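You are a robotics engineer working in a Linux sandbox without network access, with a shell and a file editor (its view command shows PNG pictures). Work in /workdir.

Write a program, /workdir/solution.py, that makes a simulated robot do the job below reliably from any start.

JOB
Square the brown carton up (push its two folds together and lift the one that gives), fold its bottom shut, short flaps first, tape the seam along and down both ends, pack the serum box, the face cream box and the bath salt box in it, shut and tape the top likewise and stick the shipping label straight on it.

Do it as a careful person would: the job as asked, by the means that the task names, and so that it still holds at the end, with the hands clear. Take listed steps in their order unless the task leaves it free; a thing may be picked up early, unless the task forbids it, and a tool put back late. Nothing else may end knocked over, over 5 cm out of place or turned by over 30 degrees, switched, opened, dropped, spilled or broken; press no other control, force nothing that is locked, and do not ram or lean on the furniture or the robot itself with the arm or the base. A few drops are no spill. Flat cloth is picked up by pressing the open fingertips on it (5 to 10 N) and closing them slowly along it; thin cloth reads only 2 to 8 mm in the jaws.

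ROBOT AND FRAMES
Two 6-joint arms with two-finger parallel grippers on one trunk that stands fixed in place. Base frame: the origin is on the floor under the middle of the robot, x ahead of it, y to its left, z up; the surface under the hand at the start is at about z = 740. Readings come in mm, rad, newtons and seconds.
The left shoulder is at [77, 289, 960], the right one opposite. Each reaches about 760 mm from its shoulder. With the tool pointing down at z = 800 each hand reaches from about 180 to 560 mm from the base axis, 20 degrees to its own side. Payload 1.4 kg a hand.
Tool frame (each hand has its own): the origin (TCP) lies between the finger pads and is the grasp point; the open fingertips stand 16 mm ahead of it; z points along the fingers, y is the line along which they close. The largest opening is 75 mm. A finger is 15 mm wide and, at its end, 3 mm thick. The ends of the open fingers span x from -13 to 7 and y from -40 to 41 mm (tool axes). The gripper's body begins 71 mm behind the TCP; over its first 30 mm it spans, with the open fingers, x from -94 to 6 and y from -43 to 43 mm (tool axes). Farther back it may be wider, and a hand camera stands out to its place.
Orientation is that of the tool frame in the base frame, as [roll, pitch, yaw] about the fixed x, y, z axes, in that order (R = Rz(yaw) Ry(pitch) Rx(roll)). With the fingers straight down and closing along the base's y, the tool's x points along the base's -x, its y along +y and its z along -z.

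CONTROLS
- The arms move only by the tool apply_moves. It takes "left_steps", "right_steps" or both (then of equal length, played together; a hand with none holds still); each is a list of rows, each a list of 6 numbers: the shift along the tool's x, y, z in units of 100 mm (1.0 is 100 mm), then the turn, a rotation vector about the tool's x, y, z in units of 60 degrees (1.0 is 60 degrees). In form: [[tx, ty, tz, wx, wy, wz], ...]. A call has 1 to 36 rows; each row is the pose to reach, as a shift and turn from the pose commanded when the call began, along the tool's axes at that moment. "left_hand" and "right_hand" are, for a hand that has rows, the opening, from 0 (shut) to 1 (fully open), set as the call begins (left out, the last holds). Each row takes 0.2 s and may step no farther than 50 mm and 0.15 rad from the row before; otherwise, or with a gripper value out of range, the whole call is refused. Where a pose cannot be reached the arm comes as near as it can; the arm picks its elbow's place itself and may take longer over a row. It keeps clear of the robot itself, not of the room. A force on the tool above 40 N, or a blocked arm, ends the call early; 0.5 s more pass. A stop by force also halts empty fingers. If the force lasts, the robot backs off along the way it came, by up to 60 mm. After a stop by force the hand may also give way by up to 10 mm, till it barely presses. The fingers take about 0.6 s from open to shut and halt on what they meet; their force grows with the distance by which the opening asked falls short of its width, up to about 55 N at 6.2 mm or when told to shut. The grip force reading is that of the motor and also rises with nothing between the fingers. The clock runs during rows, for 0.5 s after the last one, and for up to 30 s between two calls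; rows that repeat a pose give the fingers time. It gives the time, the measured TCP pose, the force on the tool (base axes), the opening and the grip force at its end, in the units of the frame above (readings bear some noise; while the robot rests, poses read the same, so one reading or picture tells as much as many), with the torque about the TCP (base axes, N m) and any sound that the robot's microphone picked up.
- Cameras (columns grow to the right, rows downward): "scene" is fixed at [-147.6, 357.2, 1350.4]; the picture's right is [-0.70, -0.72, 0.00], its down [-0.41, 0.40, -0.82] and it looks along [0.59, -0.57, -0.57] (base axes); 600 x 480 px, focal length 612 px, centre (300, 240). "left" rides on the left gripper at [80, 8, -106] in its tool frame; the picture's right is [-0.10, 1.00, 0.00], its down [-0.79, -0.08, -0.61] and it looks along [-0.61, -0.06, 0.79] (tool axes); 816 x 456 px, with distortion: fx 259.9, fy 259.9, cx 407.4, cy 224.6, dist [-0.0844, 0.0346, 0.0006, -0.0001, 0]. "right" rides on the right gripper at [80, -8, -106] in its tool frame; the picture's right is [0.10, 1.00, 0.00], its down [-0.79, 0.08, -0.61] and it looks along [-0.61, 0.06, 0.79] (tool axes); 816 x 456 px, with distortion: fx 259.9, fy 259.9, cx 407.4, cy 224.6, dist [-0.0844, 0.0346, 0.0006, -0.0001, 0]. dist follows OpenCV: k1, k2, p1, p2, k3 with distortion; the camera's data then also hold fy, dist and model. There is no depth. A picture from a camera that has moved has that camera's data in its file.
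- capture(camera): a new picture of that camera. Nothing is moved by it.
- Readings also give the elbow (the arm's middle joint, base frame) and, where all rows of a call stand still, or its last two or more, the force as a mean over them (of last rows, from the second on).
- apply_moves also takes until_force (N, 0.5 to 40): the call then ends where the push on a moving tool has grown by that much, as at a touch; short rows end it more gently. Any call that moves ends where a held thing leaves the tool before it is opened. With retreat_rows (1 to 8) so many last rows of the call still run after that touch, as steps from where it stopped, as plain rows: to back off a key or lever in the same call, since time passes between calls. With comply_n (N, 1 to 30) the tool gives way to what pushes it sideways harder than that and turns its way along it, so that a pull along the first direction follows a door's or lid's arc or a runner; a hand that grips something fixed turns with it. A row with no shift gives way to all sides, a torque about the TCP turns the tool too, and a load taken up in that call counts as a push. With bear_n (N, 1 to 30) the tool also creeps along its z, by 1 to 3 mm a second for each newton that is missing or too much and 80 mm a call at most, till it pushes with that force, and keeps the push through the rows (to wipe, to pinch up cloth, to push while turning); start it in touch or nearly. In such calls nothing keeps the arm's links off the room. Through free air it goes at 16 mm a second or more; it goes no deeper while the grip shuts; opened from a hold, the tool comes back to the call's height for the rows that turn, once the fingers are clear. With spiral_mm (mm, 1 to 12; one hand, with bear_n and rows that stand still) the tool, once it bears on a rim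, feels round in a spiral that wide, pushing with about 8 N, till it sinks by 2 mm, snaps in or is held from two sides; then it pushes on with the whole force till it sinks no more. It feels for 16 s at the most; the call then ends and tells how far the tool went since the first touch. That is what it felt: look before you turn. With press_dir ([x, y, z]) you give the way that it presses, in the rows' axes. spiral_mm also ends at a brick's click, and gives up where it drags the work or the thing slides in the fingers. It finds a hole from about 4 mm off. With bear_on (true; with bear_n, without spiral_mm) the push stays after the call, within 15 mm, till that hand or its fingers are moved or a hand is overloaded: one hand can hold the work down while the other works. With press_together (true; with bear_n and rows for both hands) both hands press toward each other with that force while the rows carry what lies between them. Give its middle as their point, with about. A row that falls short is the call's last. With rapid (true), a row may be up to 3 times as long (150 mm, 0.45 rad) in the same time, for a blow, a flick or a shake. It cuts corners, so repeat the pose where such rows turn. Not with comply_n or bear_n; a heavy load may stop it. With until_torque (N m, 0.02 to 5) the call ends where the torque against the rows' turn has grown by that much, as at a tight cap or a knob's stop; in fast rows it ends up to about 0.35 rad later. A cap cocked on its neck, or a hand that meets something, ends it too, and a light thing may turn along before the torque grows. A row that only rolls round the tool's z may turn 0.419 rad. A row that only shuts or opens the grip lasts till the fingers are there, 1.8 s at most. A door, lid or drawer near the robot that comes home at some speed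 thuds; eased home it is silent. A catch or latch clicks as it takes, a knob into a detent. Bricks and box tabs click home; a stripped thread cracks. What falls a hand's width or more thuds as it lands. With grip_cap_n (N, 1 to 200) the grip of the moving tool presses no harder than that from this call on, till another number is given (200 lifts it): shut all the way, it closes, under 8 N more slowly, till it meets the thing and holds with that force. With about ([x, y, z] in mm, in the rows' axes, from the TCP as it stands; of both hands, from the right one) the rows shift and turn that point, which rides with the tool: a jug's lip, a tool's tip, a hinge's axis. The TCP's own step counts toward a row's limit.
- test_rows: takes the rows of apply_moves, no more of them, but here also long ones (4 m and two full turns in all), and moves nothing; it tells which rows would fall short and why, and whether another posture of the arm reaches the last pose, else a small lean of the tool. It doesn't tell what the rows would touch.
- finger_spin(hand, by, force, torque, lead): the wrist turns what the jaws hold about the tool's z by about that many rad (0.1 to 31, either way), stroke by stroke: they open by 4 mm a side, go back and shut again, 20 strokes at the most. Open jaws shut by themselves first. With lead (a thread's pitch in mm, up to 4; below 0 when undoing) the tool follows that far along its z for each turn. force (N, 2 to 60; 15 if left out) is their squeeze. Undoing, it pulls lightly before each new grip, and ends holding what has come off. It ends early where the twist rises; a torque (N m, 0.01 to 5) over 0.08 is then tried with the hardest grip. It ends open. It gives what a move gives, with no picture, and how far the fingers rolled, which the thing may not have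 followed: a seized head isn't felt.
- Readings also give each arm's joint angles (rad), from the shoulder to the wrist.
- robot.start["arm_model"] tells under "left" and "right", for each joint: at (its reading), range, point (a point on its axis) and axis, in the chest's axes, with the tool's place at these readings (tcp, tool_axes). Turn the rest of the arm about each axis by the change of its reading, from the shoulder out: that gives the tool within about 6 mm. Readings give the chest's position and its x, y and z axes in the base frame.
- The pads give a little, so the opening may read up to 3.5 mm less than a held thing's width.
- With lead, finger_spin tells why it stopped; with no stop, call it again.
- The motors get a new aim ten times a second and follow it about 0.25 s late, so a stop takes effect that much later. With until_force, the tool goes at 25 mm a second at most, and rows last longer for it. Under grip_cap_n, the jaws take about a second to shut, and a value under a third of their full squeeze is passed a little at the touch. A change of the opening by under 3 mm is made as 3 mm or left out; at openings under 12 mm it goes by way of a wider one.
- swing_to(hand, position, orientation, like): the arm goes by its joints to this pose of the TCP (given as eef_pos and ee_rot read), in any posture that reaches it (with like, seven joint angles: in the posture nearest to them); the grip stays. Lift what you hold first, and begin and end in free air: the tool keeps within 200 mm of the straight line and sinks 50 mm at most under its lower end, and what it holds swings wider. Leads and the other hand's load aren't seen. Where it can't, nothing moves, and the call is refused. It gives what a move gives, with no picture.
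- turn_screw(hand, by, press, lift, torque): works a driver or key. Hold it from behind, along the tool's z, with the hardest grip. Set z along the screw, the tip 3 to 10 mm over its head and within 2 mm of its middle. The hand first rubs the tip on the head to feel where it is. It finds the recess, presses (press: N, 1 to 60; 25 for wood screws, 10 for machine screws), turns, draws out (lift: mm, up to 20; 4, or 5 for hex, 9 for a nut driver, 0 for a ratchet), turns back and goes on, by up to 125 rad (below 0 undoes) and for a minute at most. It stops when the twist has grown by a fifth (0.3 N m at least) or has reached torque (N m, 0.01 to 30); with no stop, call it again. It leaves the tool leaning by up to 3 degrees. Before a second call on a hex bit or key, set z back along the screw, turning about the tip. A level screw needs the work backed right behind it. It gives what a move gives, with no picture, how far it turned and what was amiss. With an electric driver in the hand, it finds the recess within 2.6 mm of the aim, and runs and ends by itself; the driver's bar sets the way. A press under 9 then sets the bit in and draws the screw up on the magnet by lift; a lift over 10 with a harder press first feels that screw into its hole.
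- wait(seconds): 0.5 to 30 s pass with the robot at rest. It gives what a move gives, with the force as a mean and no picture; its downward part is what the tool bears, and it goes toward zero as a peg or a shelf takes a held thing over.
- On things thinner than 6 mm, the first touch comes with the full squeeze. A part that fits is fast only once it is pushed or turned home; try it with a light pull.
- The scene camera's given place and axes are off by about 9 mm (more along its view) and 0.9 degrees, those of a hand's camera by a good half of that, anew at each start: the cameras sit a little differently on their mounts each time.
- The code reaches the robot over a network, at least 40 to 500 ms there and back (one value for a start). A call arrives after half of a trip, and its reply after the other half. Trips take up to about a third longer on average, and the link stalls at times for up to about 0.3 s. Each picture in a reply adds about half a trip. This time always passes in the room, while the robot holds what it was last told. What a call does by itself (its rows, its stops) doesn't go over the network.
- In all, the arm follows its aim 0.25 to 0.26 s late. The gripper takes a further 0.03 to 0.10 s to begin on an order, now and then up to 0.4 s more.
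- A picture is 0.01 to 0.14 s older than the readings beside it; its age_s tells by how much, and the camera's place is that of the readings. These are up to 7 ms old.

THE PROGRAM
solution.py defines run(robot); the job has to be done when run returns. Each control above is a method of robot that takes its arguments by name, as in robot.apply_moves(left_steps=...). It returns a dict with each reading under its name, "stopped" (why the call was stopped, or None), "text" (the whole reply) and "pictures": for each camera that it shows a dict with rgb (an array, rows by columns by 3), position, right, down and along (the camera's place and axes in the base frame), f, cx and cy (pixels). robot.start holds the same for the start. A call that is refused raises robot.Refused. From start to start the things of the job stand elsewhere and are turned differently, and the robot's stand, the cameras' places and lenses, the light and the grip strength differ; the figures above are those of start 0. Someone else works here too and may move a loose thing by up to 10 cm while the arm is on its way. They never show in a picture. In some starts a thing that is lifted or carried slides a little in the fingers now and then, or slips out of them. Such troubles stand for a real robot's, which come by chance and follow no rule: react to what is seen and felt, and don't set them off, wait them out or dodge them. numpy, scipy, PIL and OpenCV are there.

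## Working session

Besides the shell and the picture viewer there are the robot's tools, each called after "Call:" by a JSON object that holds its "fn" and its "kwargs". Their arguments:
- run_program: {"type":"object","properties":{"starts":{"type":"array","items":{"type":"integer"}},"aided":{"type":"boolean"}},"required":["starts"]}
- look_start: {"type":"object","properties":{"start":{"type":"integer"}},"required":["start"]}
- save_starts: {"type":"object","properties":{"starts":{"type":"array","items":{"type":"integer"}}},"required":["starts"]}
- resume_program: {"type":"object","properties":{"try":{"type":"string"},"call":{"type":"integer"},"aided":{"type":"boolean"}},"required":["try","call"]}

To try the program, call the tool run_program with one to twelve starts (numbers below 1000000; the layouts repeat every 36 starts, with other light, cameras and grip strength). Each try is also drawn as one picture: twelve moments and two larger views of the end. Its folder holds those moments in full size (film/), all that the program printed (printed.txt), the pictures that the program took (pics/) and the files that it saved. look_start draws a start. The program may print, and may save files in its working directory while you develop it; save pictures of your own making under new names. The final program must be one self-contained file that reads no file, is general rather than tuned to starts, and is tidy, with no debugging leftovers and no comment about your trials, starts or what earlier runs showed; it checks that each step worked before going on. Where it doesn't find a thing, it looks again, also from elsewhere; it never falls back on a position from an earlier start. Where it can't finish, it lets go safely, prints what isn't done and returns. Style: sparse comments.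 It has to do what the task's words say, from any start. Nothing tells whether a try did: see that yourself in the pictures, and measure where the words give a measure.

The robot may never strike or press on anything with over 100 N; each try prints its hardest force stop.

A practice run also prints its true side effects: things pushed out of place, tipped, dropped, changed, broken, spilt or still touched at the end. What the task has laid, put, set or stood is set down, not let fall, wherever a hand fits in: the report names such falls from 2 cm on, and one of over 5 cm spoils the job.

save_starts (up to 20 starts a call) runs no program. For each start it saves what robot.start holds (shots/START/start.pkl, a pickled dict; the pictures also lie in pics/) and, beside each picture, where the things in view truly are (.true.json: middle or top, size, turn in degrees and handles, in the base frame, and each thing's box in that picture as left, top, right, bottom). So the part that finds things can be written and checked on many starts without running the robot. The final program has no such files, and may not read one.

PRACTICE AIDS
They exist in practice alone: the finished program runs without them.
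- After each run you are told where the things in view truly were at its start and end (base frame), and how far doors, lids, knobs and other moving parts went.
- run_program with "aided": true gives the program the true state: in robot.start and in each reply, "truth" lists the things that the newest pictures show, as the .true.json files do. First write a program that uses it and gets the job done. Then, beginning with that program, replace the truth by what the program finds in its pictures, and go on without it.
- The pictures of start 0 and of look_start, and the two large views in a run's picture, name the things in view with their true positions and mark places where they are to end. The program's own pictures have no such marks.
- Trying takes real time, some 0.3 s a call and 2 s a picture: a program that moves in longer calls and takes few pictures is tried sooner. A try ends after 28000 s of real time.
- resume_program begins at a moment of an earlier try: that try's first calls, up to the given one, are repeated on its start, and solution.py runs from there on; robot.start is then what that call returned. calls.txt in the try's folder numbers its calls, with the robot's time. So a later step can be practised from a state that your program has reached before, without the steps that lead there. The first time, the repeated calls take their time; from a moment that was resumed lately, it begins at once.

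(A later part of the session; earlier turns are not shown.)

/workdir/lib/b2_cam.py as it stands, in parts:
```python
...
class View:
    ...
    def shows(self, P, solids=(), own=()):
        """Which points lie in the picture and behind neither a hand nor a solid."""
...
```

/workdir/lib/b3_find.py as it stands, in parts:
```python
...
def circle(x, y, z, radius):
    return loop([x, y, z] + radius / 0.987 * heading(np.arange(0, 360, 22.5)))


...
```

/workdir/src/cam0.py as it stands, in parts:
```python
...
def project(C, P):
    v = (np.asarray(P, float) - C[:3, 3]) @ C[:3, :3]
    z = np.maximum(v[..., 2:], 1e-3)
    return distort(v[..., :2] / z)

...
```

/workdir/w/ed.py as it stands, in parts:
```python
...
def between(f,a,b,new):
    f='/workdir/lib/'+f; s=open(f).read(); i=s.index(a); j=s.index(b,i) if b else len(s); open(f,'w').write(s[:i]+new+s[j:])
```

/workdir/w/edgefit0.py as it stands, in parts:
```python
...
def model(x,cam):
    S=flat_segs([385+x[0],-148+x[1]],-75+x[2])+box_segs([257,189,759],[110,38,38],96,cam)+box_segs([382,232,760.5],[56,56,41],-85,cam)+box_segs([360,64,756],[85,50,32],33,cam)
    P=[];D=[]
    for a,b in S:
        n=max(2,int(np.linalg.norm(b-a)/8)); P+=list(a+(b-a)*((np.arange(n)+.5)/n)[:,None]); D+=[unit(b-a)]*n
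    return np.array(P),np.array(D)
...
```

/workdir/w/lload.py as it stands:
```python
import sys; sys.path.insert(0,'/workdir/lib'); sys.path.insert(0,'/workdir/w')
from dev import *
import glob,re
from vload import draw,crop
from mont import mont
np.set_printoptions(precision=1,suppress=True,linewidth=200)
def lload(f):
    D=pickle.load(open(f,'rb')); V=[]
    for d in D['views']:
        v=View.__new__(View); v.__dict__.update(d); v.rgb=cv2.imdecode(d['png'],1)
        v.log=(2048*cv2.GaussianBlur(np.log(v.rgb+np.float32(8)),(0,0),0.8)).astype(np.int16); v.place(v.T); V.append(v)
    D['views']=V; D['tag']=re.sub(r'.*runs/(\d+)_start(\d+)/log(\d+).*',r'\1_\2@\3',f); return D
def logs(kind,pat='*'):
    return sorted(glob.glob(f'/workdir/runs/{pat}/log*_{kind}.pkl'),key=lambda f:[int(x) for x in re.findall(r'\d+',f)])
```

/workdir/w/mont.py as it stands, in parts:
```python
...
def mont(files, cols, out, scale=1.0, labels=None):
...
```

View /workdir/w/a.png

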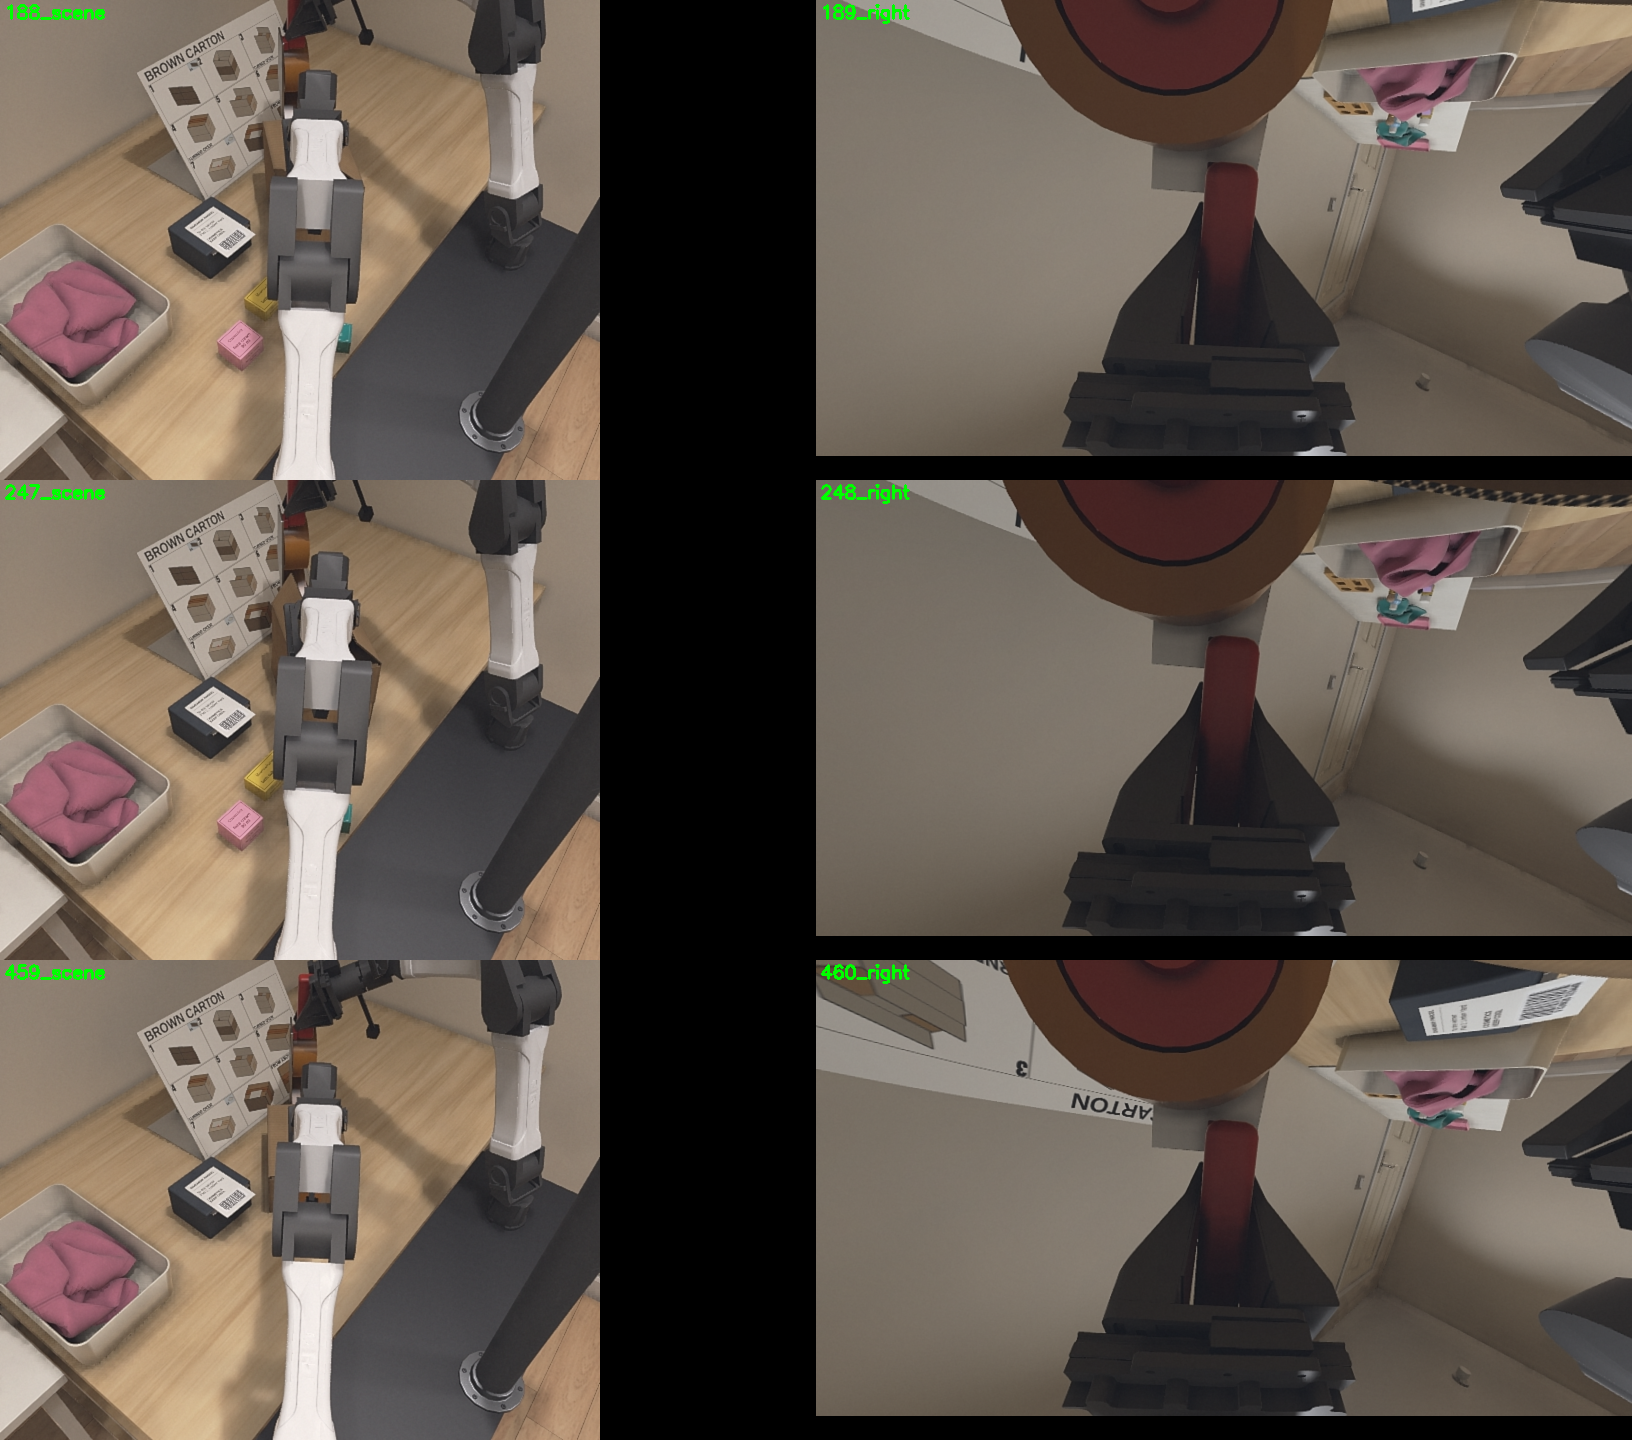

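```bash
cd /workdir; cat lib/b2_cam.py | sed -n 1,110p; sed -n 1,140p lib/b3_find.py
```

```text
from b_motion import *


# ---------------------------------------------------------------- the hand cameras

def nudge(x):
    return pose(x[:3], Rotation.from_rotvec(x[3:6]).as_matrix())


def pick_pixels(image, uv):
    flat = uv.reshape(len(uv), -1, 2).astype(np.float32)
    return cv2.remap(image, flat, None, cv2.INTER_LINEAR).reshape(uv.shape[:-1] + image.shape[2:])


class View:
    """A hand camera's picture, with the arms as they stood."""

    def __init__(self, picture, arm, other, opening=None):
        self.rgb, self.arm, self.q, self.opening = picture["rgb"], arm, arm.q, arm.opening if opening is None else opening
        self.log = (2048 * cv2.GaussianBlur(np.log(self.rgb + np.float32(8)), (0, 0), 0.8)).astype(np.int16)
        self.K = np.array([[picture["f"], 0, picture["cx"]], [0, picture.get("fy", picture["f"]), picture["cy"]], [0, 0, 1.0]])
        self.dist = np.array(picture.get("dist", np.zeros(5)), float)
        self.blockers, self.outlines = other.balls(other.q) if other else [], False
        self.place(arm.at @ arm.mount)

    def place(self, T):
        """Sets the camera's pose and masks both hands."""
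        self.T, self.eye = T, T[:3, 3]
        mask = np.zeros(self.rgb.shape[:2], np.uint8)
        outer = hand_balls(self.opening)[:22, :3]
        B = np.r_[outer, np.clip(outer, [-99, -self.opening / 2, -99], [99, self.opening / 2, 99])]
        for part in (B[0::2], B[1::2], grid_of((-92, 8), (-42, 42), (-64, -105))):
            cv2.fillConvexPoly(mask, cv2.convexHull(self.pixels(put(inv(self.arm.mount), part)).astype(np.int32)), 1)
        for *centre, radius in self.blockers:
            ray = put(inv(T), centre)
            if ray[2] > max(radius + 15, 0.4 * np.linalg.norm(ray)):
                rim = ray + (radius + 10) * heading(np.arange(0, 360, 45)) @ frame(ray, Y + 0.01).T
                cv2.fillConvexPoly(mask, self.pixels(rim).astype(np.int32), 1)
        mask[[0, -1]] = mask[:, [0, -1]] = 1
        self.free = 1 - cv2.dilate(mask, np.ones((9, 9)))

    def pixels(self, local):
        n = np.clip(local[..., :2] / np.maximum(local[..., 2:], 1e-3), -3, 3)
        r2 = dot(n, n)[..., None]
        k1, k2, p1, p2, _ = self.dist
        n = n * (1 + k1 * r2 + k2 * r2 * r2 + 2 * (n @ [p2, p1])[..., None]) + r2 * [p2, p1]
        return n * self.K.diagonal()[:2] + self.K[:2, 2]

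    def project(self, P):
        return self.pixels((P - self.eye) @ self.T[:3, :3])

    def local_rays(self, uv):
        n = cv2.undistortPointsIter(np.asarray(uv, float).reshape(-1, 1, 2), self.K, self.dist, None, None, (3, 20, 1e-6))
        return unit(np.c_[n.reshape(-1, 2), np.ones(len(n))])

    def filtered(self, kind):
        """The view without dark print ("plain"), or with colour alone ("tint"), which shows only outlines."""
        view = copy.copy(self)
        if kind == "plain":
            view.log = cv2.morphologyEx(self.log, cv2.MORPH_CLOSE, cv2.getStructuringElement(cv2.MORPH_ELLIPSE, (9, 9)))
        if kind == "tint":
            view.log, view.outlines = cv2.transform(self.log, 1.5 * np.eye(3) - 0.5), True
        return view

    def colours(self, uv):
        return pick_pixels(self.log, uv) / np.float32(2048)

    def shows(self, P, solids=(), own=()):
        """Which points lie in the picture and behind neither a hand nor a solid."""
        seen = (pick_pixels(self.free, self.project(P)) > 0) & ((P - self.eye) @ self.T[:3, 2] > 20)
        for i, (T, half) in enumerate([*own, *solids]):
            eye, way = put(inv(T), self.eye), (P - self.eye) @ T[:3, :3] + 1e-9
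            ends = np.sort([(-half - eye) / way, (half - eye) / way], 0)
            first, last = ends[0].max(-1), ends[1].min(-1)
            behind = (first > 1 - 6 / np.linalg.norm(way, axis=-1)) & (i >= len(own) or not self.outlines)
            seen &= (first > last) | (last < 0) | behind
        return seen

    def edges_near(self, P, D, reach):
        """For pieces P +- D of a model's edges: the likeliest edge pixel within reach mm, its normal and strength."""
        uv, along = self.project(P), (self.project(P + D) - self.project(P - D)) / 2
        normal = unit(along[:, ::-1] * [-1, 1] + 1e-9)
        across = np.maximum(reach * self.K[0, 0] / np.linalg.norm(P - self.eye, axis=1), 2.5)[:, None] * np.linspace(-1, 1, 25)
        grid = uv[:, None, None] + across[..., None, None] * normal[:, None, None] + np.linspace(-0.8, 0.8, 5)[:, None] * along[:, None, None]
        step = np.linalg.norm((self.colours(grid + normal[:, None, None]) - self.colours(grid - normal[:, None, None])).mean(2), axis=-1)
        before, here, after = step[:, :-2], step[:, 1:-1], step[:, 2:]
        worth = (here >= before) * (here > after) * here / (here + 0.12)
        k, rows = np.argmax(worth * np.exp(-0.7 * np.linspace(-1, 1, 23) ** 2), 1), np.arange(len(P))
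        peak = np.clip(0.5 * (before - after) / np.minimum(before + after - 2 * here, -1e-6), -1, 1)[rows, k]
        return uv + ((k - 11 + peak) * across[:, 13])[:, None] * normal, normal, worth[rows, k]

    def from_above(self, xs, ys, z, solids=()):
        """The picture on a level plane, as (red, blue, brightness) against the table's colour, and where it is valid."""
        P = np.stack(np.broadcast_arrays(xs[:, None], ys[None], z), -1).astype(np.float32)
        steep = self.eye[2] - z > 0.4 * np.linalg.norm(P - self.eye, axis=-1)
        colour = (self.colours(self.project(P)) - self.arm.wood) @ np.array([[1, 0, 0], [-1, -1, 1], [0, 1, 0]], np.float32)
        return colour, self.shows(P, solids) & steep


def features(view):
    grey = cv2.cvtColor(view.rgb, cv2.COLOR_RGB2GRAY)
    hands = cv2.dilate(1 - view.free[8:-8, 8:-8], np.ones((83, 83))) & (view.rgb[8:-8, 8:-8, 0] < 92)
    free = view.free & (1 - cv2.dilate(np.pad(hands, 8), np.ones((9, 9))))
    points, codes = cv2.SIFT_create(1500, contrastThreshold=0.01, edgeThreshold=12).detectAndCompute(grey, free)
    return view.local_rays([k.pt for k in points]), np.sqrt(codes / codes.sum(1, keepdims=True))


def skewness(a, b, t):
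    """By what angle rays a and b, from eyes t apart, miss each other, and its weight."""
    at, bt = np.cross(a, t), np.cross(b, t)
from b2_cam import *


# ---------------------------------------------------------------- finding things

TINTS = dict(teal=(-0.72, 0.2), pink=(0.16, 0.33), yellow=(-0.04, -0.47), white=(-0.15, 0.22), red=(0.69, 0.2))


def placed(p, z=TABLE):
    p = np.asarray(p, float)
    return pose(p[..., :3] * [1, 1, 0] + z * Z, rot(Z, p[..., 2]))


def loop(points):
    return np.stack([points, np.roll(points, 1, 0)], 1)


def rectangle(x0, x1, y0, y1, z):
    return loop(np.array([[x0, y0, z], [x1, y0, z], [x1, y1, z], [x0, y1, z]], float))


def circle(x, y, z, radius):
    return loop([x, y, z] + radius / 0.987 * heading(np.arange(0, 360, 22.5)))


def block(x0, x1, y0, y1, z0, z1):
    """The edges and the solid of a cuboid."""
    top, foot = rectangle(x0, x1, y0, y1, z1), rectangle(x0, x1, y0, y1, z0)
    low, high = np.array([x0, y0, z0]), np.array([x1, y1, z1])
    return np.r_[top, np.stack([top[:, 0], foot[:, 0]], 1), foot], box((low + high) / 2, np.eye(3), (high - low) / 2 - 0.5)


def patch(tint, weight, xs, ys, z):
    return [(tint, weight / len(xs) / len(ys), x, y, z) for x in xs for y in ys]


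def carried(T, edges, solids):
    return put(T, edges), [(T @ S, half) for S, half in solids]


class Shape:
    """A rigid thing on the table: its edges, its solids and its coloured patches. Its state is (x, y, yaw)."""

    spread = np.array([30.0, 30, 20])

    def __init__(self, edges, solids=(), patches=(), period=360, look=None):
        self.edges, self.solids, self.patches, self.period, self.look = np.array(edges, float), solids, patches, period, look

    def model(self, p):
        return carried(placed(p), self.edges, self.solids)


def pieces(edges, counts=None):
    """Edges cut into pieces: their middles, their half vectors, and how many each edge gave."""
    way = edges[:, 1] - edges[:, 0]
    counts = np.ceil(np.linalg.norm(way, axis=1) / 22).astype(int) if counts is None else counts
    edge = np.repeat(np.arange(len(edges)), counts)
    at = (np.arange(len(edge)) - (np.cumsum(counts) - counts)[edge] + 0.5) / counts[edge]
    return edges[edge, 0] + at[:, None] * way[edge], (way / counts[:, None] / 2)[edge], counts


def fit(views, model, p, spread, solids=(), reaches=(12, 8, 5, 3.5), faint=0.0):
    """Moves a model's edges onto those in the pictures that are more than faint. Gives its state, the share that was found, and their number."""
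    start = p = np.array(p, float)
    counts = pieces(model(p)[0])[2]
    for reach in reaches:
        edges, own = model(p)
        P, D, _ = pieces(edges, counts)
        moved = np.array([pieces(model(p + 0.01 * e)[0], counts)[0] for e in np.diag(spread)])
        rows = []
        for v in views:
            seen = v.shows(P, solids, own)
            if seen.any():
                at, normal, worth = v.edges_near(P[seen], D[seen], reach)
                mm = np.linalg.norm(P[seen] - v.eye, axis=1) / v.K[0, 0]
                miss = dot(v.project(P[seen]) - at, normal) * mm
                slope = (dot(v.project(moved[:, seen]) - at, normal) * mm - miss) / 0.01
                rows.append(np.c_[miss, np.maximum(worth - faint, 0), np.hypot(0.7 * mm, 1.0), slope.T])
        if not rows:
            return start, 0.0, 0
        rows = np.concatenate(rows)
        (miss, worth, noise), J, step = rows[:, :3].T, rows[:, 3:], np.zeros(len(p))
        for _ in range(5):
            weight = worth / noise ** 2 / (1 + ((miss + J @ step) / (0.3 * reach)) ** 2) ** 2
            step = -np.linalg.solve(J.T * weight @ J + np.eye(len(p)), J.T @ (weight * miss) + (p - start) / spread)
        p = p + step * spread
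    found = np.minimum(worth / 0.4, 1) * np.exp(-0.5 * ((miss + J @ step) / noise) ** 2)
    return p, found.mean(), len(found)


def top_view(views, xs, ys, z, tints=()):
    """Means over the views, on a level plane: each tint's likelihood, and the edges as (cos, sin) of twice their angle."""
    total, count = 0.0, 0.0
    for v in views:
        colour, valid = v.from_above(xs, ys, z)
        gx, gy = np.gradient(colour, axis=(0, 1))
        strength = np.sqrt(dot(gx, gx) + dot(gy, gy))
        layers = [k / (strength + 1e-3) / (strength + 0.04) for k in (dot(gx, gx) - dot(gy, gy), 2 * dot(gx, gy))]
        for tint in tints:
            off = np.maximum(colour[..., 2] + 0.8, 0) / 2 if tint == "dark" else np.linalg.norm(colour[..., :2] - np.float32(TINTS[tint]), axis=-1)
            layers.append(np.exp(-0.5 * (off / 0.13) ** 2))
        total, count = total + np.array(layers) * valid, count + valid
    return [cv2.GaussianBlur(k.astype(np.float32), (0, 0), 1.5) for k in total / (count + 0.3)]


def search(views, shape, p, span, turn, best=3):
    """The likeliest states of a shape within span mm (in x and y) and turn degrees of p."""
    edges, solids = shape.model(p)
    P, D, _ = pieces(put(inv(placed(p)), edges))
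    level = np.abs(unit(D)[:, 2]) < 0.1
    if isinstance(shape, Shape):
        level &= P[:, 2] > P[:, 2].max() - 12
    else:
        level &= np.any([v.shows(put(placed(p), P), solids) for v in views], 0)
    P, normal = P[level], np.arctan2(D[level, 0], -D[level, 1])
    tints = sorted({t[0] for t in shape.patches})
    spots = np.r_[P, np.reshape([t[2:] for t in shape.patches], (-1, 3))]
    heights = spots[:, 2].max() - 10 * np.round((spots[:, 2].max() - spots[:, 2]) / 10 - 0.25)
    res, size = 2.5, np.linalg.norm(spots[:, :2], axis=1).max(initial=0)
    border, (nx, ny) = int(size / res) + 2, (np.broadcast_to(span, 2) / res).astype(int)
    xs, ys = (p[i] + res * np.arange(-n - border, n + border + 1) for i, n in enumerate((nx, ny)))
    maps = {z: top_view(views, xs, ys, TABLE + z, tints) for z in set(heights)}
    turn = min(turn, shape.period / 2)
    yaws = p[2] + np.linspace(-turn, turn, 2 * int(np.radians(turn) * size / 7) + 3)
    score = np.zeros((len(yaws), 2 * nx + 1, 2 * ny + 1), np.float16)
    for k, yaw in enumerate(yaws):
        cells = np.round(spots @ rot(Z, yaw).T / res).astype(int) + border
        terms = [[(0, np.cos(a) / len(P)), (1, np.sin(a) / len(P))] for a in 2 * (normal + np.radians(yaw))]
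        terms += [[(2 + tints.index(t[0]), t[1])] for t in shape.patches]
        score[k] = sum(np.float32(weight) * maps[z][layer][i:i + 2 * nx + 1, j:j + 2 * ny + 1]
                       for (i, j, _), z, term in zip(cells, heights, terms) for layer, weight in term)
    found = []
    for _ in range(best):
        k, i, j = np.unravel_index(score.argmax(), score.shape)
        found.append((np.r_[xs[i + border], ys[j + border], yaws[k], p[3:]], float(score[k, i, j])))
        score[np.abs(wrap(yaws - yaws[k], shape.period)) < 12, max(i - 5, 0):i + 6, max(j - 5, 0):j + 7] = -1
    return found


SIZES = {"serum box": np.array([110.0, 38, 38]), "bath salt box": np.array([85.0, 50, 32]), "face cream box": np.array([56.0, 56, 41])}
```

```bash
cd /workdir; sed -n 76,135p runs/101_start112/log.txt | cut -c1-250; sed -n 200,222p runs/101_start116/log.txt | cut -c1-250; ls runs/101_start112 | grep state | tr '\n' ' '
```

```text
[130] t=319.8 track Carton [450, -261, -45, 2, 89, 89, -13, 44] err [1, -3, 0, 1, 0, -1, 0, -2] 0.46 177 5
    way left l:reac1.9,trun2.4,flap1.4,room4.1
[132] confirm [-6, 5, -1] 0.87 21 true [-1, 3, 0]
[134] t=333.5 flap held | l p=[312,-249,975] e=[1,0,-2]/0 W=[0,0,0] o=2.6 | r p=[299,-382,981] e=[-1,-2,1]/0 W=[0,0,-1] o=0.0
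[136] t=344.4 creased | l p=[362,-196,922] e=[-2,1,-2]/1 W=[1,-3,-8] o=2.6 | r p=[298,-382,980] e=[-2,-2,0]/0 W=[0,0,0] o=0.0
    way left l:reac3.0,trun13.4,othe2.0,room4.0
    way right r:reac1.4,trun13.6,othe3.4,room5.7
[142] t=354.8 track Carton [453, -259, -45, 2, 90, 90, 46, 45] err [2, 0, 0, 0, 1, 0, 1, -1] 0.57 167 1
[142] t=354.8 real=676 cpu=63    ===== taping its bottom
[144] spot gun 50 [323, -726, 10] err [0, -4, 0] [0.69, 44.0, 0.56]
[146] t=365.4 gun gripped | l p=[298,379,980] e=[-2,-1,0]/0 W=[0,0,0] o=0.0 | r p=[273,-750,762] e=[1,1,0]/0 W=[0,1,0] o=21.8
    way left l:reac1.3,trun10.4,arm5.7,gun4.3,room4.9
    way left l:reac1.3,trun16.2,slop1.7,arm3.5,gun1.2,room2.8
[149] confirm [0, -7, 0] 0.59 62 true [-2, 0, 0]
[150] t=374.1 halfway | l p=[388,-195,950] e=[0,-2,1]/1 W=[-1,0,-7] o=74.9 | r p=[273,-753,841] e=[2,-1,-1]/0 W=[-1,0,0] o=21.8
[151] t=375.5 held | l p=[393,-190,934] e=[5,3,1]/2 W=[0,-2,-13] o=35.9 | r p=[273,-753,841] e=[2,-1,-1]/0 W=[-1,0,0] o=21.8
[153]  roller 162 3 -74 beta 85 skew 0 0 F [0, -1, 1]
[154]  roller 120 0 -68 beta 86 skew 0 0 F [-4, 0, 1]
[155] heard: rip roller 120 4 -21 beta 85 skew 0 -1 F [-5, -1, 1]
      truly [-10, -5, 1] rim [917.0, 917.0] gun ([2, 1, 32], 90, [880.0, 1198.0])
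[158]  roller 42 0 13 beta 88 skew 0 0 F [-1, 0, -8]
[161] t=400.8 beside | l p=[465,-171,930] e=[2,1,-2]/0 W=[0,-1,-11] o=0.0 | r p=[506,-302,1126] e=[1,-2,-2]/1 W=[-1,0,-8] o=21.8
   # 162  heard: snap
[163] heard: snap roller -142 1 -14 beta 38 skew 1 0 F [-1, -1, 1]
      truly [-10, -5, 1] rim [917.0, 917.0] gun ([-2, -1, 29], 89, [886.0, 1172.0])
[166]  roller -117 -14 -9 beta 34 skew -2 2 F [4, 1, 0]
      truly [-4, -11, 2] rim [917.0, 917.0] gun ([-4, -3, 28], 88, [890.0, 1170.0])
[169]  roller -117 -3 -80 beta 37 skew 0 1 F [4, -1, 1]
      truly [-4, -11, 2] rim [917.0, 917.0] gun ([-5, -3, 26], 89, [819.0, 1104.0])
   # 172 stopped in row 7 (left hand): the force on the tool passed its limit at 40 N (the readings are from after the stop); the commanded pose is now the measured one
    RETRY stopped in row 7 (left hand): the force on the tool passed its limit at 40 N (the readings are from after the stop); the commanded pose is now the measured one
breaking off: stopped in row 7 (left hand): the force on the tool passed its limit at 40 N (the readings are from after the stop); the commanded pose is now the measured one
    way left l:reac2.3,trun14.6,othe6.1,room4.4
    way right r:reac1.1,trun16.2,othe8.1,room4.4
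[186] t=445.1 track Sealed [479, -300, -36, 0, 90, 90, 90, 90] err [1, -5, -1, -2, 0, 0, 46, 38] 0.46 168 2
[186] TAPE [0.07, 0.0, 0.0]
    way left l:reac2.8,trun9.0,cart1.2,flap4.2,room6.9
[188] confirm [-1, 0, -1] 0.57 54 true [-2, 1, 0]
[191] t=460.5 led | l p=[351,-212,963] e=[3,-3,3]/1 W=[0,1,0] o=2.9 | r p=[299,-380,979] e=[-1,0,-1]/0 W=[0,0,0] o=0.0
    way left l:reac2.8,trun13.2,othe2.2,room4.1
    way right r:reac2.3,trun14.1,othe2.2,room5.7
[197] t=469.8 track Carton [451, -256, -45, 3, 89, 89, 38, 52] err [0, -1, 0, 0, -1, -1, -1, 0] 0.6 177 1
[199] spot gun 50 [324, -727, 11] err [0, -3, 0] [0.68, 42.0, 0.52]
[201] t=480.8 gun gripped | l p=[298,380,980] e=[-2,0,0]/0 W=[0,0,0] o=0.0 | r p=[273,-756,761] e=[-1,-1,-1]/0 W=[0,0,0] o=21.8
    way left l:reac1.3,trun9.5,arm5.5,gun4.3,room4.9
    way left l:reac2.5,trun16.2,slop1.7,arm3.0,gun1.3,room4.7
[204] confirm [-5, -6, 2] 0.43 61 true [-8, -6, 3]
[205] t=489.5 halfway | l p=[382,-177,933] e=[-4,13,-16]/4 W=[0,-2,-6] o=74.9 | r p=[274,-755,840] e=[1,0,-2]/0 W=[-1,0,0] o=21.8
[206] t=491.0 held | l p=[390,-175,930] e=[4,15,-3]/4 W=[1,-4,-14] o=36.4 | r p=[274,-755,840] e=[1,0,-2]/0 W=[-1,0,0] o=21.8
[208]  roller 160 -1 -75 beta 85 skew 0 0 F [0, -1, 1]
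[209]  roller 123 3 -66 beta 86 skew 0 0 F [-5, 0, 1]
[210]  roller 123 6 -15 beta 85 skew 1 -1 F [-5, 0, 0]
      truly [-25, -26, 6] rim [917.0, 917.0] gun ([2, 1, 33], 90, [886.0, 1204.0])
    RETRY the tape does not take
breaking off: the tape does not take
    way left l:reac3.8,trun8.9,othe1.9,room5.5
    way right r:reac1.3,trun16.2,othe3.8,room4.4
[224] t=527.6 track Sealed [425, -275, -42, 0, 90, 90, 90, 90] err [-2, 1, -1, -2, 0, 0, 48, 48] 0.52 168 1
[224] TAPE [0.07, 0.0, 0.67]
[226] spot gun 50 [325, -730, 11] err [0, -3, 1] [0.66, 42.0, 0.55]
[330] t=726.3 track Carton [494, -216, -46, -2, 93, 91, 46, 47] err [3, -1, -1, 0, 2, 2, 1, 0] 0.48 161 1
[330] t=726.3 real=1399 cpu=102    ===== taping its top
[332] spot gun 50 [370, -587, 24] err [4, -5, 1] [0.65, 32.0, 0.36]
[334] t=734.8 gun gripped | l p=[298,379,980] e=[-2,-1,0]/0 W=[0,0,0] o=0.0 | r p=[325,-627,764] e=[-2,-2,2]/1 W=[1,1,-1] o=21.8
    way left l:reac2.7,trun11.2,arm4.5,gun3.7,room4.1
    way left l:reac1.0,trun16.2,slop1.6,arm1.5,gun1.1,room2.9
[337] confirm [0, 2, 1] 0.72 52 true [-3, 1, 1]
[338] t=742.5 halfway | l p=[436,-161,876] e=[-3,-1,0]/0 W=[0,0,-7] o=75.1 | r p=[327,-626,842] e=[1,-1,0]/0 W=[0,0,0] o=21.8
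[339] t=743.6 held | l p=[438,-161,860] e=[-1,-1,0]/0 W=[2,-2,-13] o=35.4 | r p=[327,-626,842] e=[1,-1,0]/0 W=[0,0,0] o=21.8
[341]  roller 152 1 -71 beta 86 skew 0 0 F [0, 0, 0]
[342] heard: rip roller 121 1 -66 beta 86 skew 1 0 F [-5, 0, 1]
[343] heard: rip, snap, rip roller 120 4 -21 beta 85 skew 1 -1 F [-5, -1, 1]
      truly [-3, 1, 1] rim [843.0, 843.0] gun ([3, -1, 35], 91, [805.0, 1124.0])
[346] heard: rip roller 60 1 16 beta 85 skew -1 0 F [-1, 0, -8]
   # 349 stopped in row 6 (left hand): the arm was blocked (hand on something outside); the commanded pose is now the measured one
    RETRY stopped in row 6 (left hand): the arm was blocked (hand on something outside); the commanded pose is now the measured one
breaking off: stopped in row 6 (left hand): the arm was blocked (hand on something outside); the commanded pose is now the measured one
   # 356  heard: snap
    way left l:reac1.4,trun13.4,othe4.5,room4.5
    way right r:reac1.3,trun16.2,othe5.2,room3.5
[363] t=787.1 track Sealed [489, -215, -45, 0, 90, 90, 90, 90] err [-1, -2, 0, 2, -2, 0, 0, 0] 0.57 128 1
[363] TAPE [0.24, 0.17, 1.0]
[365] spot gun 50 [372, -582, 30] err [7, -5, 0] [0.69, 38.0, 0.4]
state0.pkl state103.pkl state106.pkl state109.pkl state118.pkl state120.pkl state130.pkl state132.pkl state142.pkl state144.pkl state149.pkl state186.pkl state188.pkl state197.pkl state199.pkl state204.pkl state224.pkl state226.pkl state231.pkl state261.pkl state264.pkl state267.pkl state274.pkl state276.pkl state28.pkl state286.pkl state289.pkl state298.pkl state30.pkl state301.pkl state309.pkl state311.pkl state322.pkl state324.pkl state335.pkl state337.pkl state347.pkl state358.pkl state361.pkl state373.pkl state375.pkl state385.pkl state388.pkl state39.pkl state399.pkl state401.pkl state406.pkl state41.pkl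 state436.pkl state439.pkl state441.pkl state459.pkl state461.pkl state470.pkl state52.pkl state60.pkl state63.pkl state79.pkl state81.pkl state91.pkl state94.pkl 
```

```bash
cd /workdir/w; sed -n 1,30p vload.py; cat > t_conf.py <<'EOF'
from lload import *
ims=[];lab=[]
for f in sys.argv[1:]:
    D=lload('/workdir/runs/'+f+'_confirm.pkl'); c=D['carton']; v=D['views'][0]
    im=v.rgb[...,::-1].copy()
    for st,col in ((c.state,(0,0,255)),(D['p'],(0,255,0))):
        for a,b in c.model(st)[0]:
            P=np.linspace(a,b,30); ok=v.shows(P,(),c.model(st)[1])
            for uv in v.project(P[ok]): cv2.circle(im,tuple(uv.astype(int).tolist()),1,col,-1)
    ims.append(im); lab.append(D['tag']); print(D['tag'],c.state,D['p']-c.state,None if D['true'] is None else D['true']-c.state)
mont(ims,2,'a.png',1.0,lab)
EOF
python t_conf.py 101_start112/log149 101_start112/log204 101_start112/log231 101_start116/log337
```

```text
import sys; sys.path.insert(0,'/workdir/lib'); sys.path.insert(0,'/workdir/w')
from b2_cam import *
import pickle,time
from mont import mont
np.set_printoptions(precision=2,suppress=True,linewidth=190)
STARTS=(0,1,3,4,6,9,11,17,22,23,30,32)
def load(s,run='075'):
    arms={h:Arm(h) for h in HANDS}; V=[]; truth={}
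    for h in HANDS: arms[h].mount=nominal_mount(h)
    for v in pickle.load(open(f'/workdir/runs/{run}_start{s}/views.pkl','rb')):
        for h in HANDS: arms[h].q=v['q'][h]; arms[h].opening=v['o']
        V.append(View(v['pic'],arms[v['h']],arms[OTHER[v['h']]])); truth.update({t['name']:t for t in v['truth']})
    return arms,V,truth
def loadcal(s):
    arms,V,tr=load(s); c=Calibration.__new__(Calibration); c.views=V; c.x,c.i,c.j,c.a,c.b,c.miss=pickle.load(open(f'/tmp/cal{s}.pkl','rb'))
    for h in HANDS: arms[h].base,arms[h].offset,arms[h].mount=c.arm_model(h,c.x)
    for v,T in zip(V,c.poses(c.x)): v.place(T)
    return arms,V,tr,c
from b3_find import *
def draw(v,edges,own=(),im=None,col=(0,255,0),sc=1):
    im=cv2.resize(v.rgb[...,::-1],None,fx=sc,fy=sc,interpolation=cv2.INTER_CUBIC) if im is None else im
    P,D,_=pieces(edges); ok=v.shows(P,own)
    for a,b in zip(v.project(P[ok]-.7*D[ok]),v.project(P[ok]+.7*D[ok])): cv2.line(im,tuple((((a+.5)*sc-.5)*16).astype(int).tolist()),tuple((((b+.5)*sc-.5)*16).astype(int).tolist()),col,1,cv2.LINE_AA,4)
    return im
def crop(v,edges,own=(),size=260):
    uv=v.project(edges.reshape(-1,3)); lo,hi=uv.min(0),uv.max(0); sc=float(np.clip(size/((hi-lo).max()+20),.4,4)); im=draw(v,edges,own,sc=sc)
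    return cv2.getRectSubPix(im,(size,size),tuple((np.clip((lo+hi)/2,0,[816,456])*sc).tolist()))
def truthp(tr):
    T={n:np.r_[tr[n]['centre'][:2],tr[n]['yaw']] for n in SIZES}
    for a,b,d in(('flat carton','brown carton',0),('gun','red tape gun',0),('label','shipping label',90)):
101_112@149 [ 452.7 -259.2  -44.8    1.8   90.2   89.6   46.    44.9] [ 0.4 -7.5  0.2 -0.3  0.1 -0.   3.  -4.2] [-2.1  0.4  0.2  0.5 -0.6  0.1 -0.5  1.2]
101_112@204 [ 451.1 -255.6  -45.2    2.7   88.7   88.5   38.2   52.2] [-5.3 -5.9  1.8  0.4 -1.3 -0.9  5.   0.5] [-8.  -5.6  2.8 -0.3  0.7  1.2  1.5  0.3]
101_112@231 [ 426.4 -275.   -40.7    2.4   86.1   87.4   40.3   39.2] [ 1.5 -0.  -0.4 -0.6  0.5 -0.8 -0.6  3.1] [-0.  -0.9 -0.4 -0.1  3.5  2.2  2.   3.2]
101_116@337 [ 493.7 -215.7  -45.7   -2.1   93.3   91.1   46.3   47.1] [-0.5  1.5  0.6 -0.7 -3.9 -4.6  0.2 -0.3] [-3.3  1.3  0.5  0.5 -1.7 -2.1 -1.   0.3]
```

View /workdir/w/a.png

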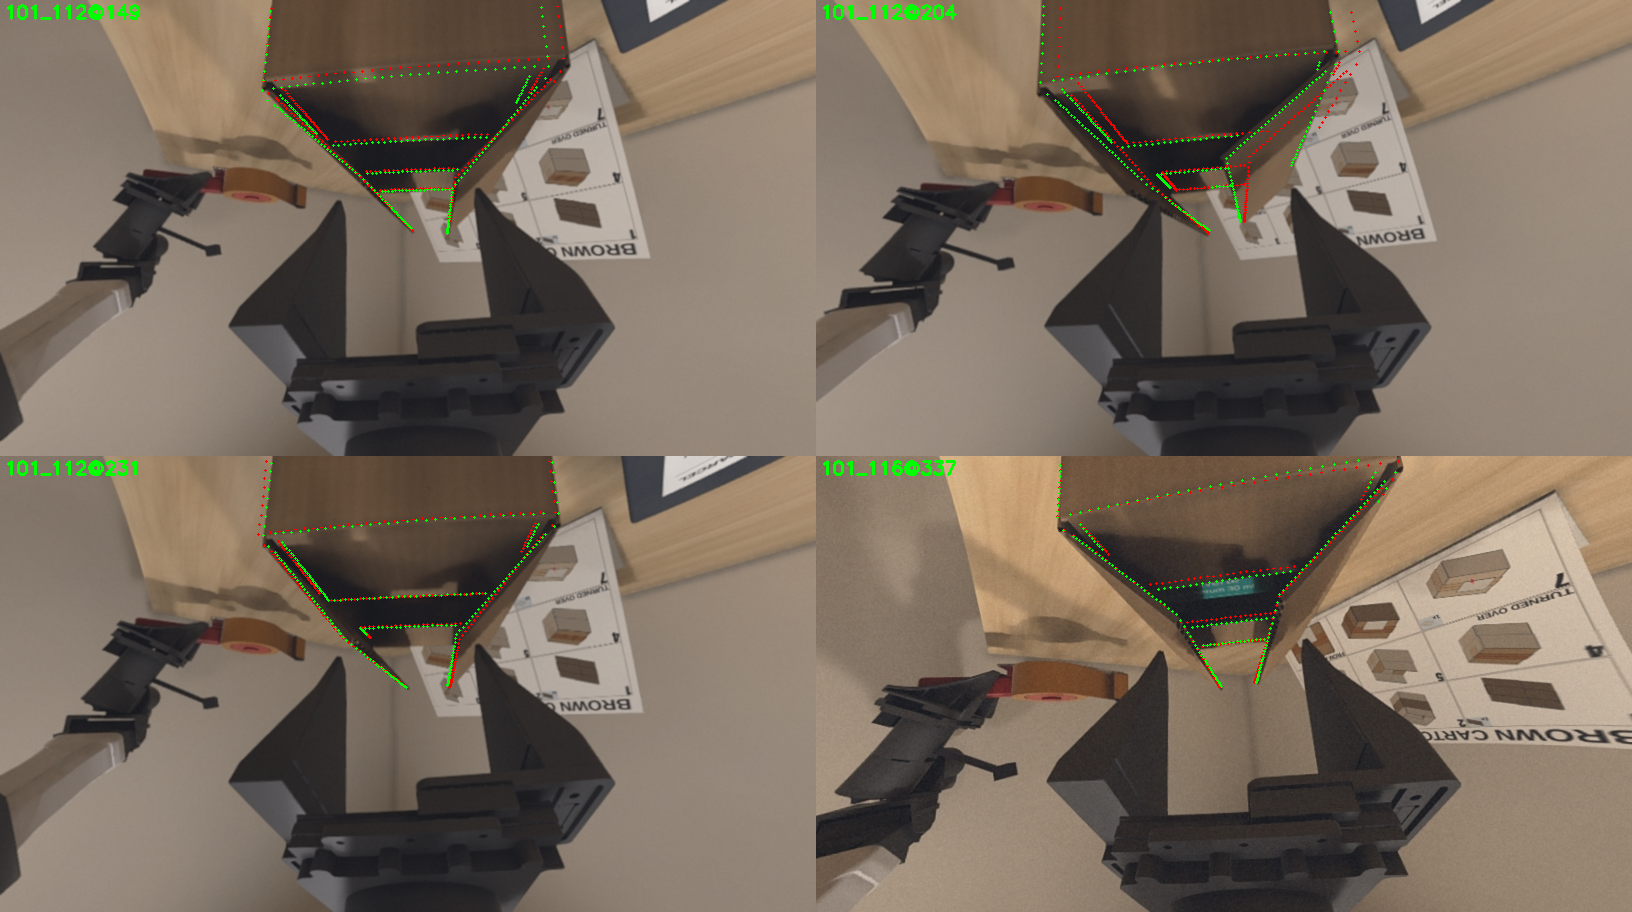

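```bash
cd /workdir; cp -r lib old/lib_101; cat w/ed.py; cd w; cat > e1.py <<'EOF'
from ed import *
between('d_tape.py',"                up=[(125.5, -22","                along=[",'''                up=[(125.5, -40, 85, -5, -1)],
                over=[(125.5, -20, 85, -5, -1), (125.5, -15, 85, -4, -1), (125.5, -9, 85, -1.5, -1), (125, 7, 85, -1, -1), (118, 19, 85, -0.4, -0.5),
                      (106, 19, 85, 0, 0)],
                onto=[(106, 15, 85, 0, 1), (105, 14, 85, 0, 4.5), (90, 14, 85, -0.5, 5.5), (72, 14, 86, -0.5, 6.5), (45, 15, 88, -0.5, 8)],
''')
EOF
sed -n 1,20p ed.py
```

```text
def sub(f,a,b):
    f='/workdir/lib/'+f; s=open(f).read(); assert s.count(a)==1,(f,a,s.count(a)); open(f,'w').write(s.replace(a,b))
def between(f,a,b,new):
    f='/workdir/lib/'+f; s=open(f).read(); i=s.index(a); j=s.index(b,i) if b else len(s); open(f,'w').write(s[:i]+new+s[j:])
def sub(f,a,b):
    f='/workdir/lib/'+f; s=open(f).read(); assert s.count(a)==1,(f,a,s.count(a)); open(f,'w').write(s.replace(a,b))
def between(f,a,b,new):
    f='/workdir/lib/'+f; s=open(f).read(); i=s.index(a); j=s.index(b,i) if b else len(s); open(f,'w').write(s[:i]+new+s[j:])
```

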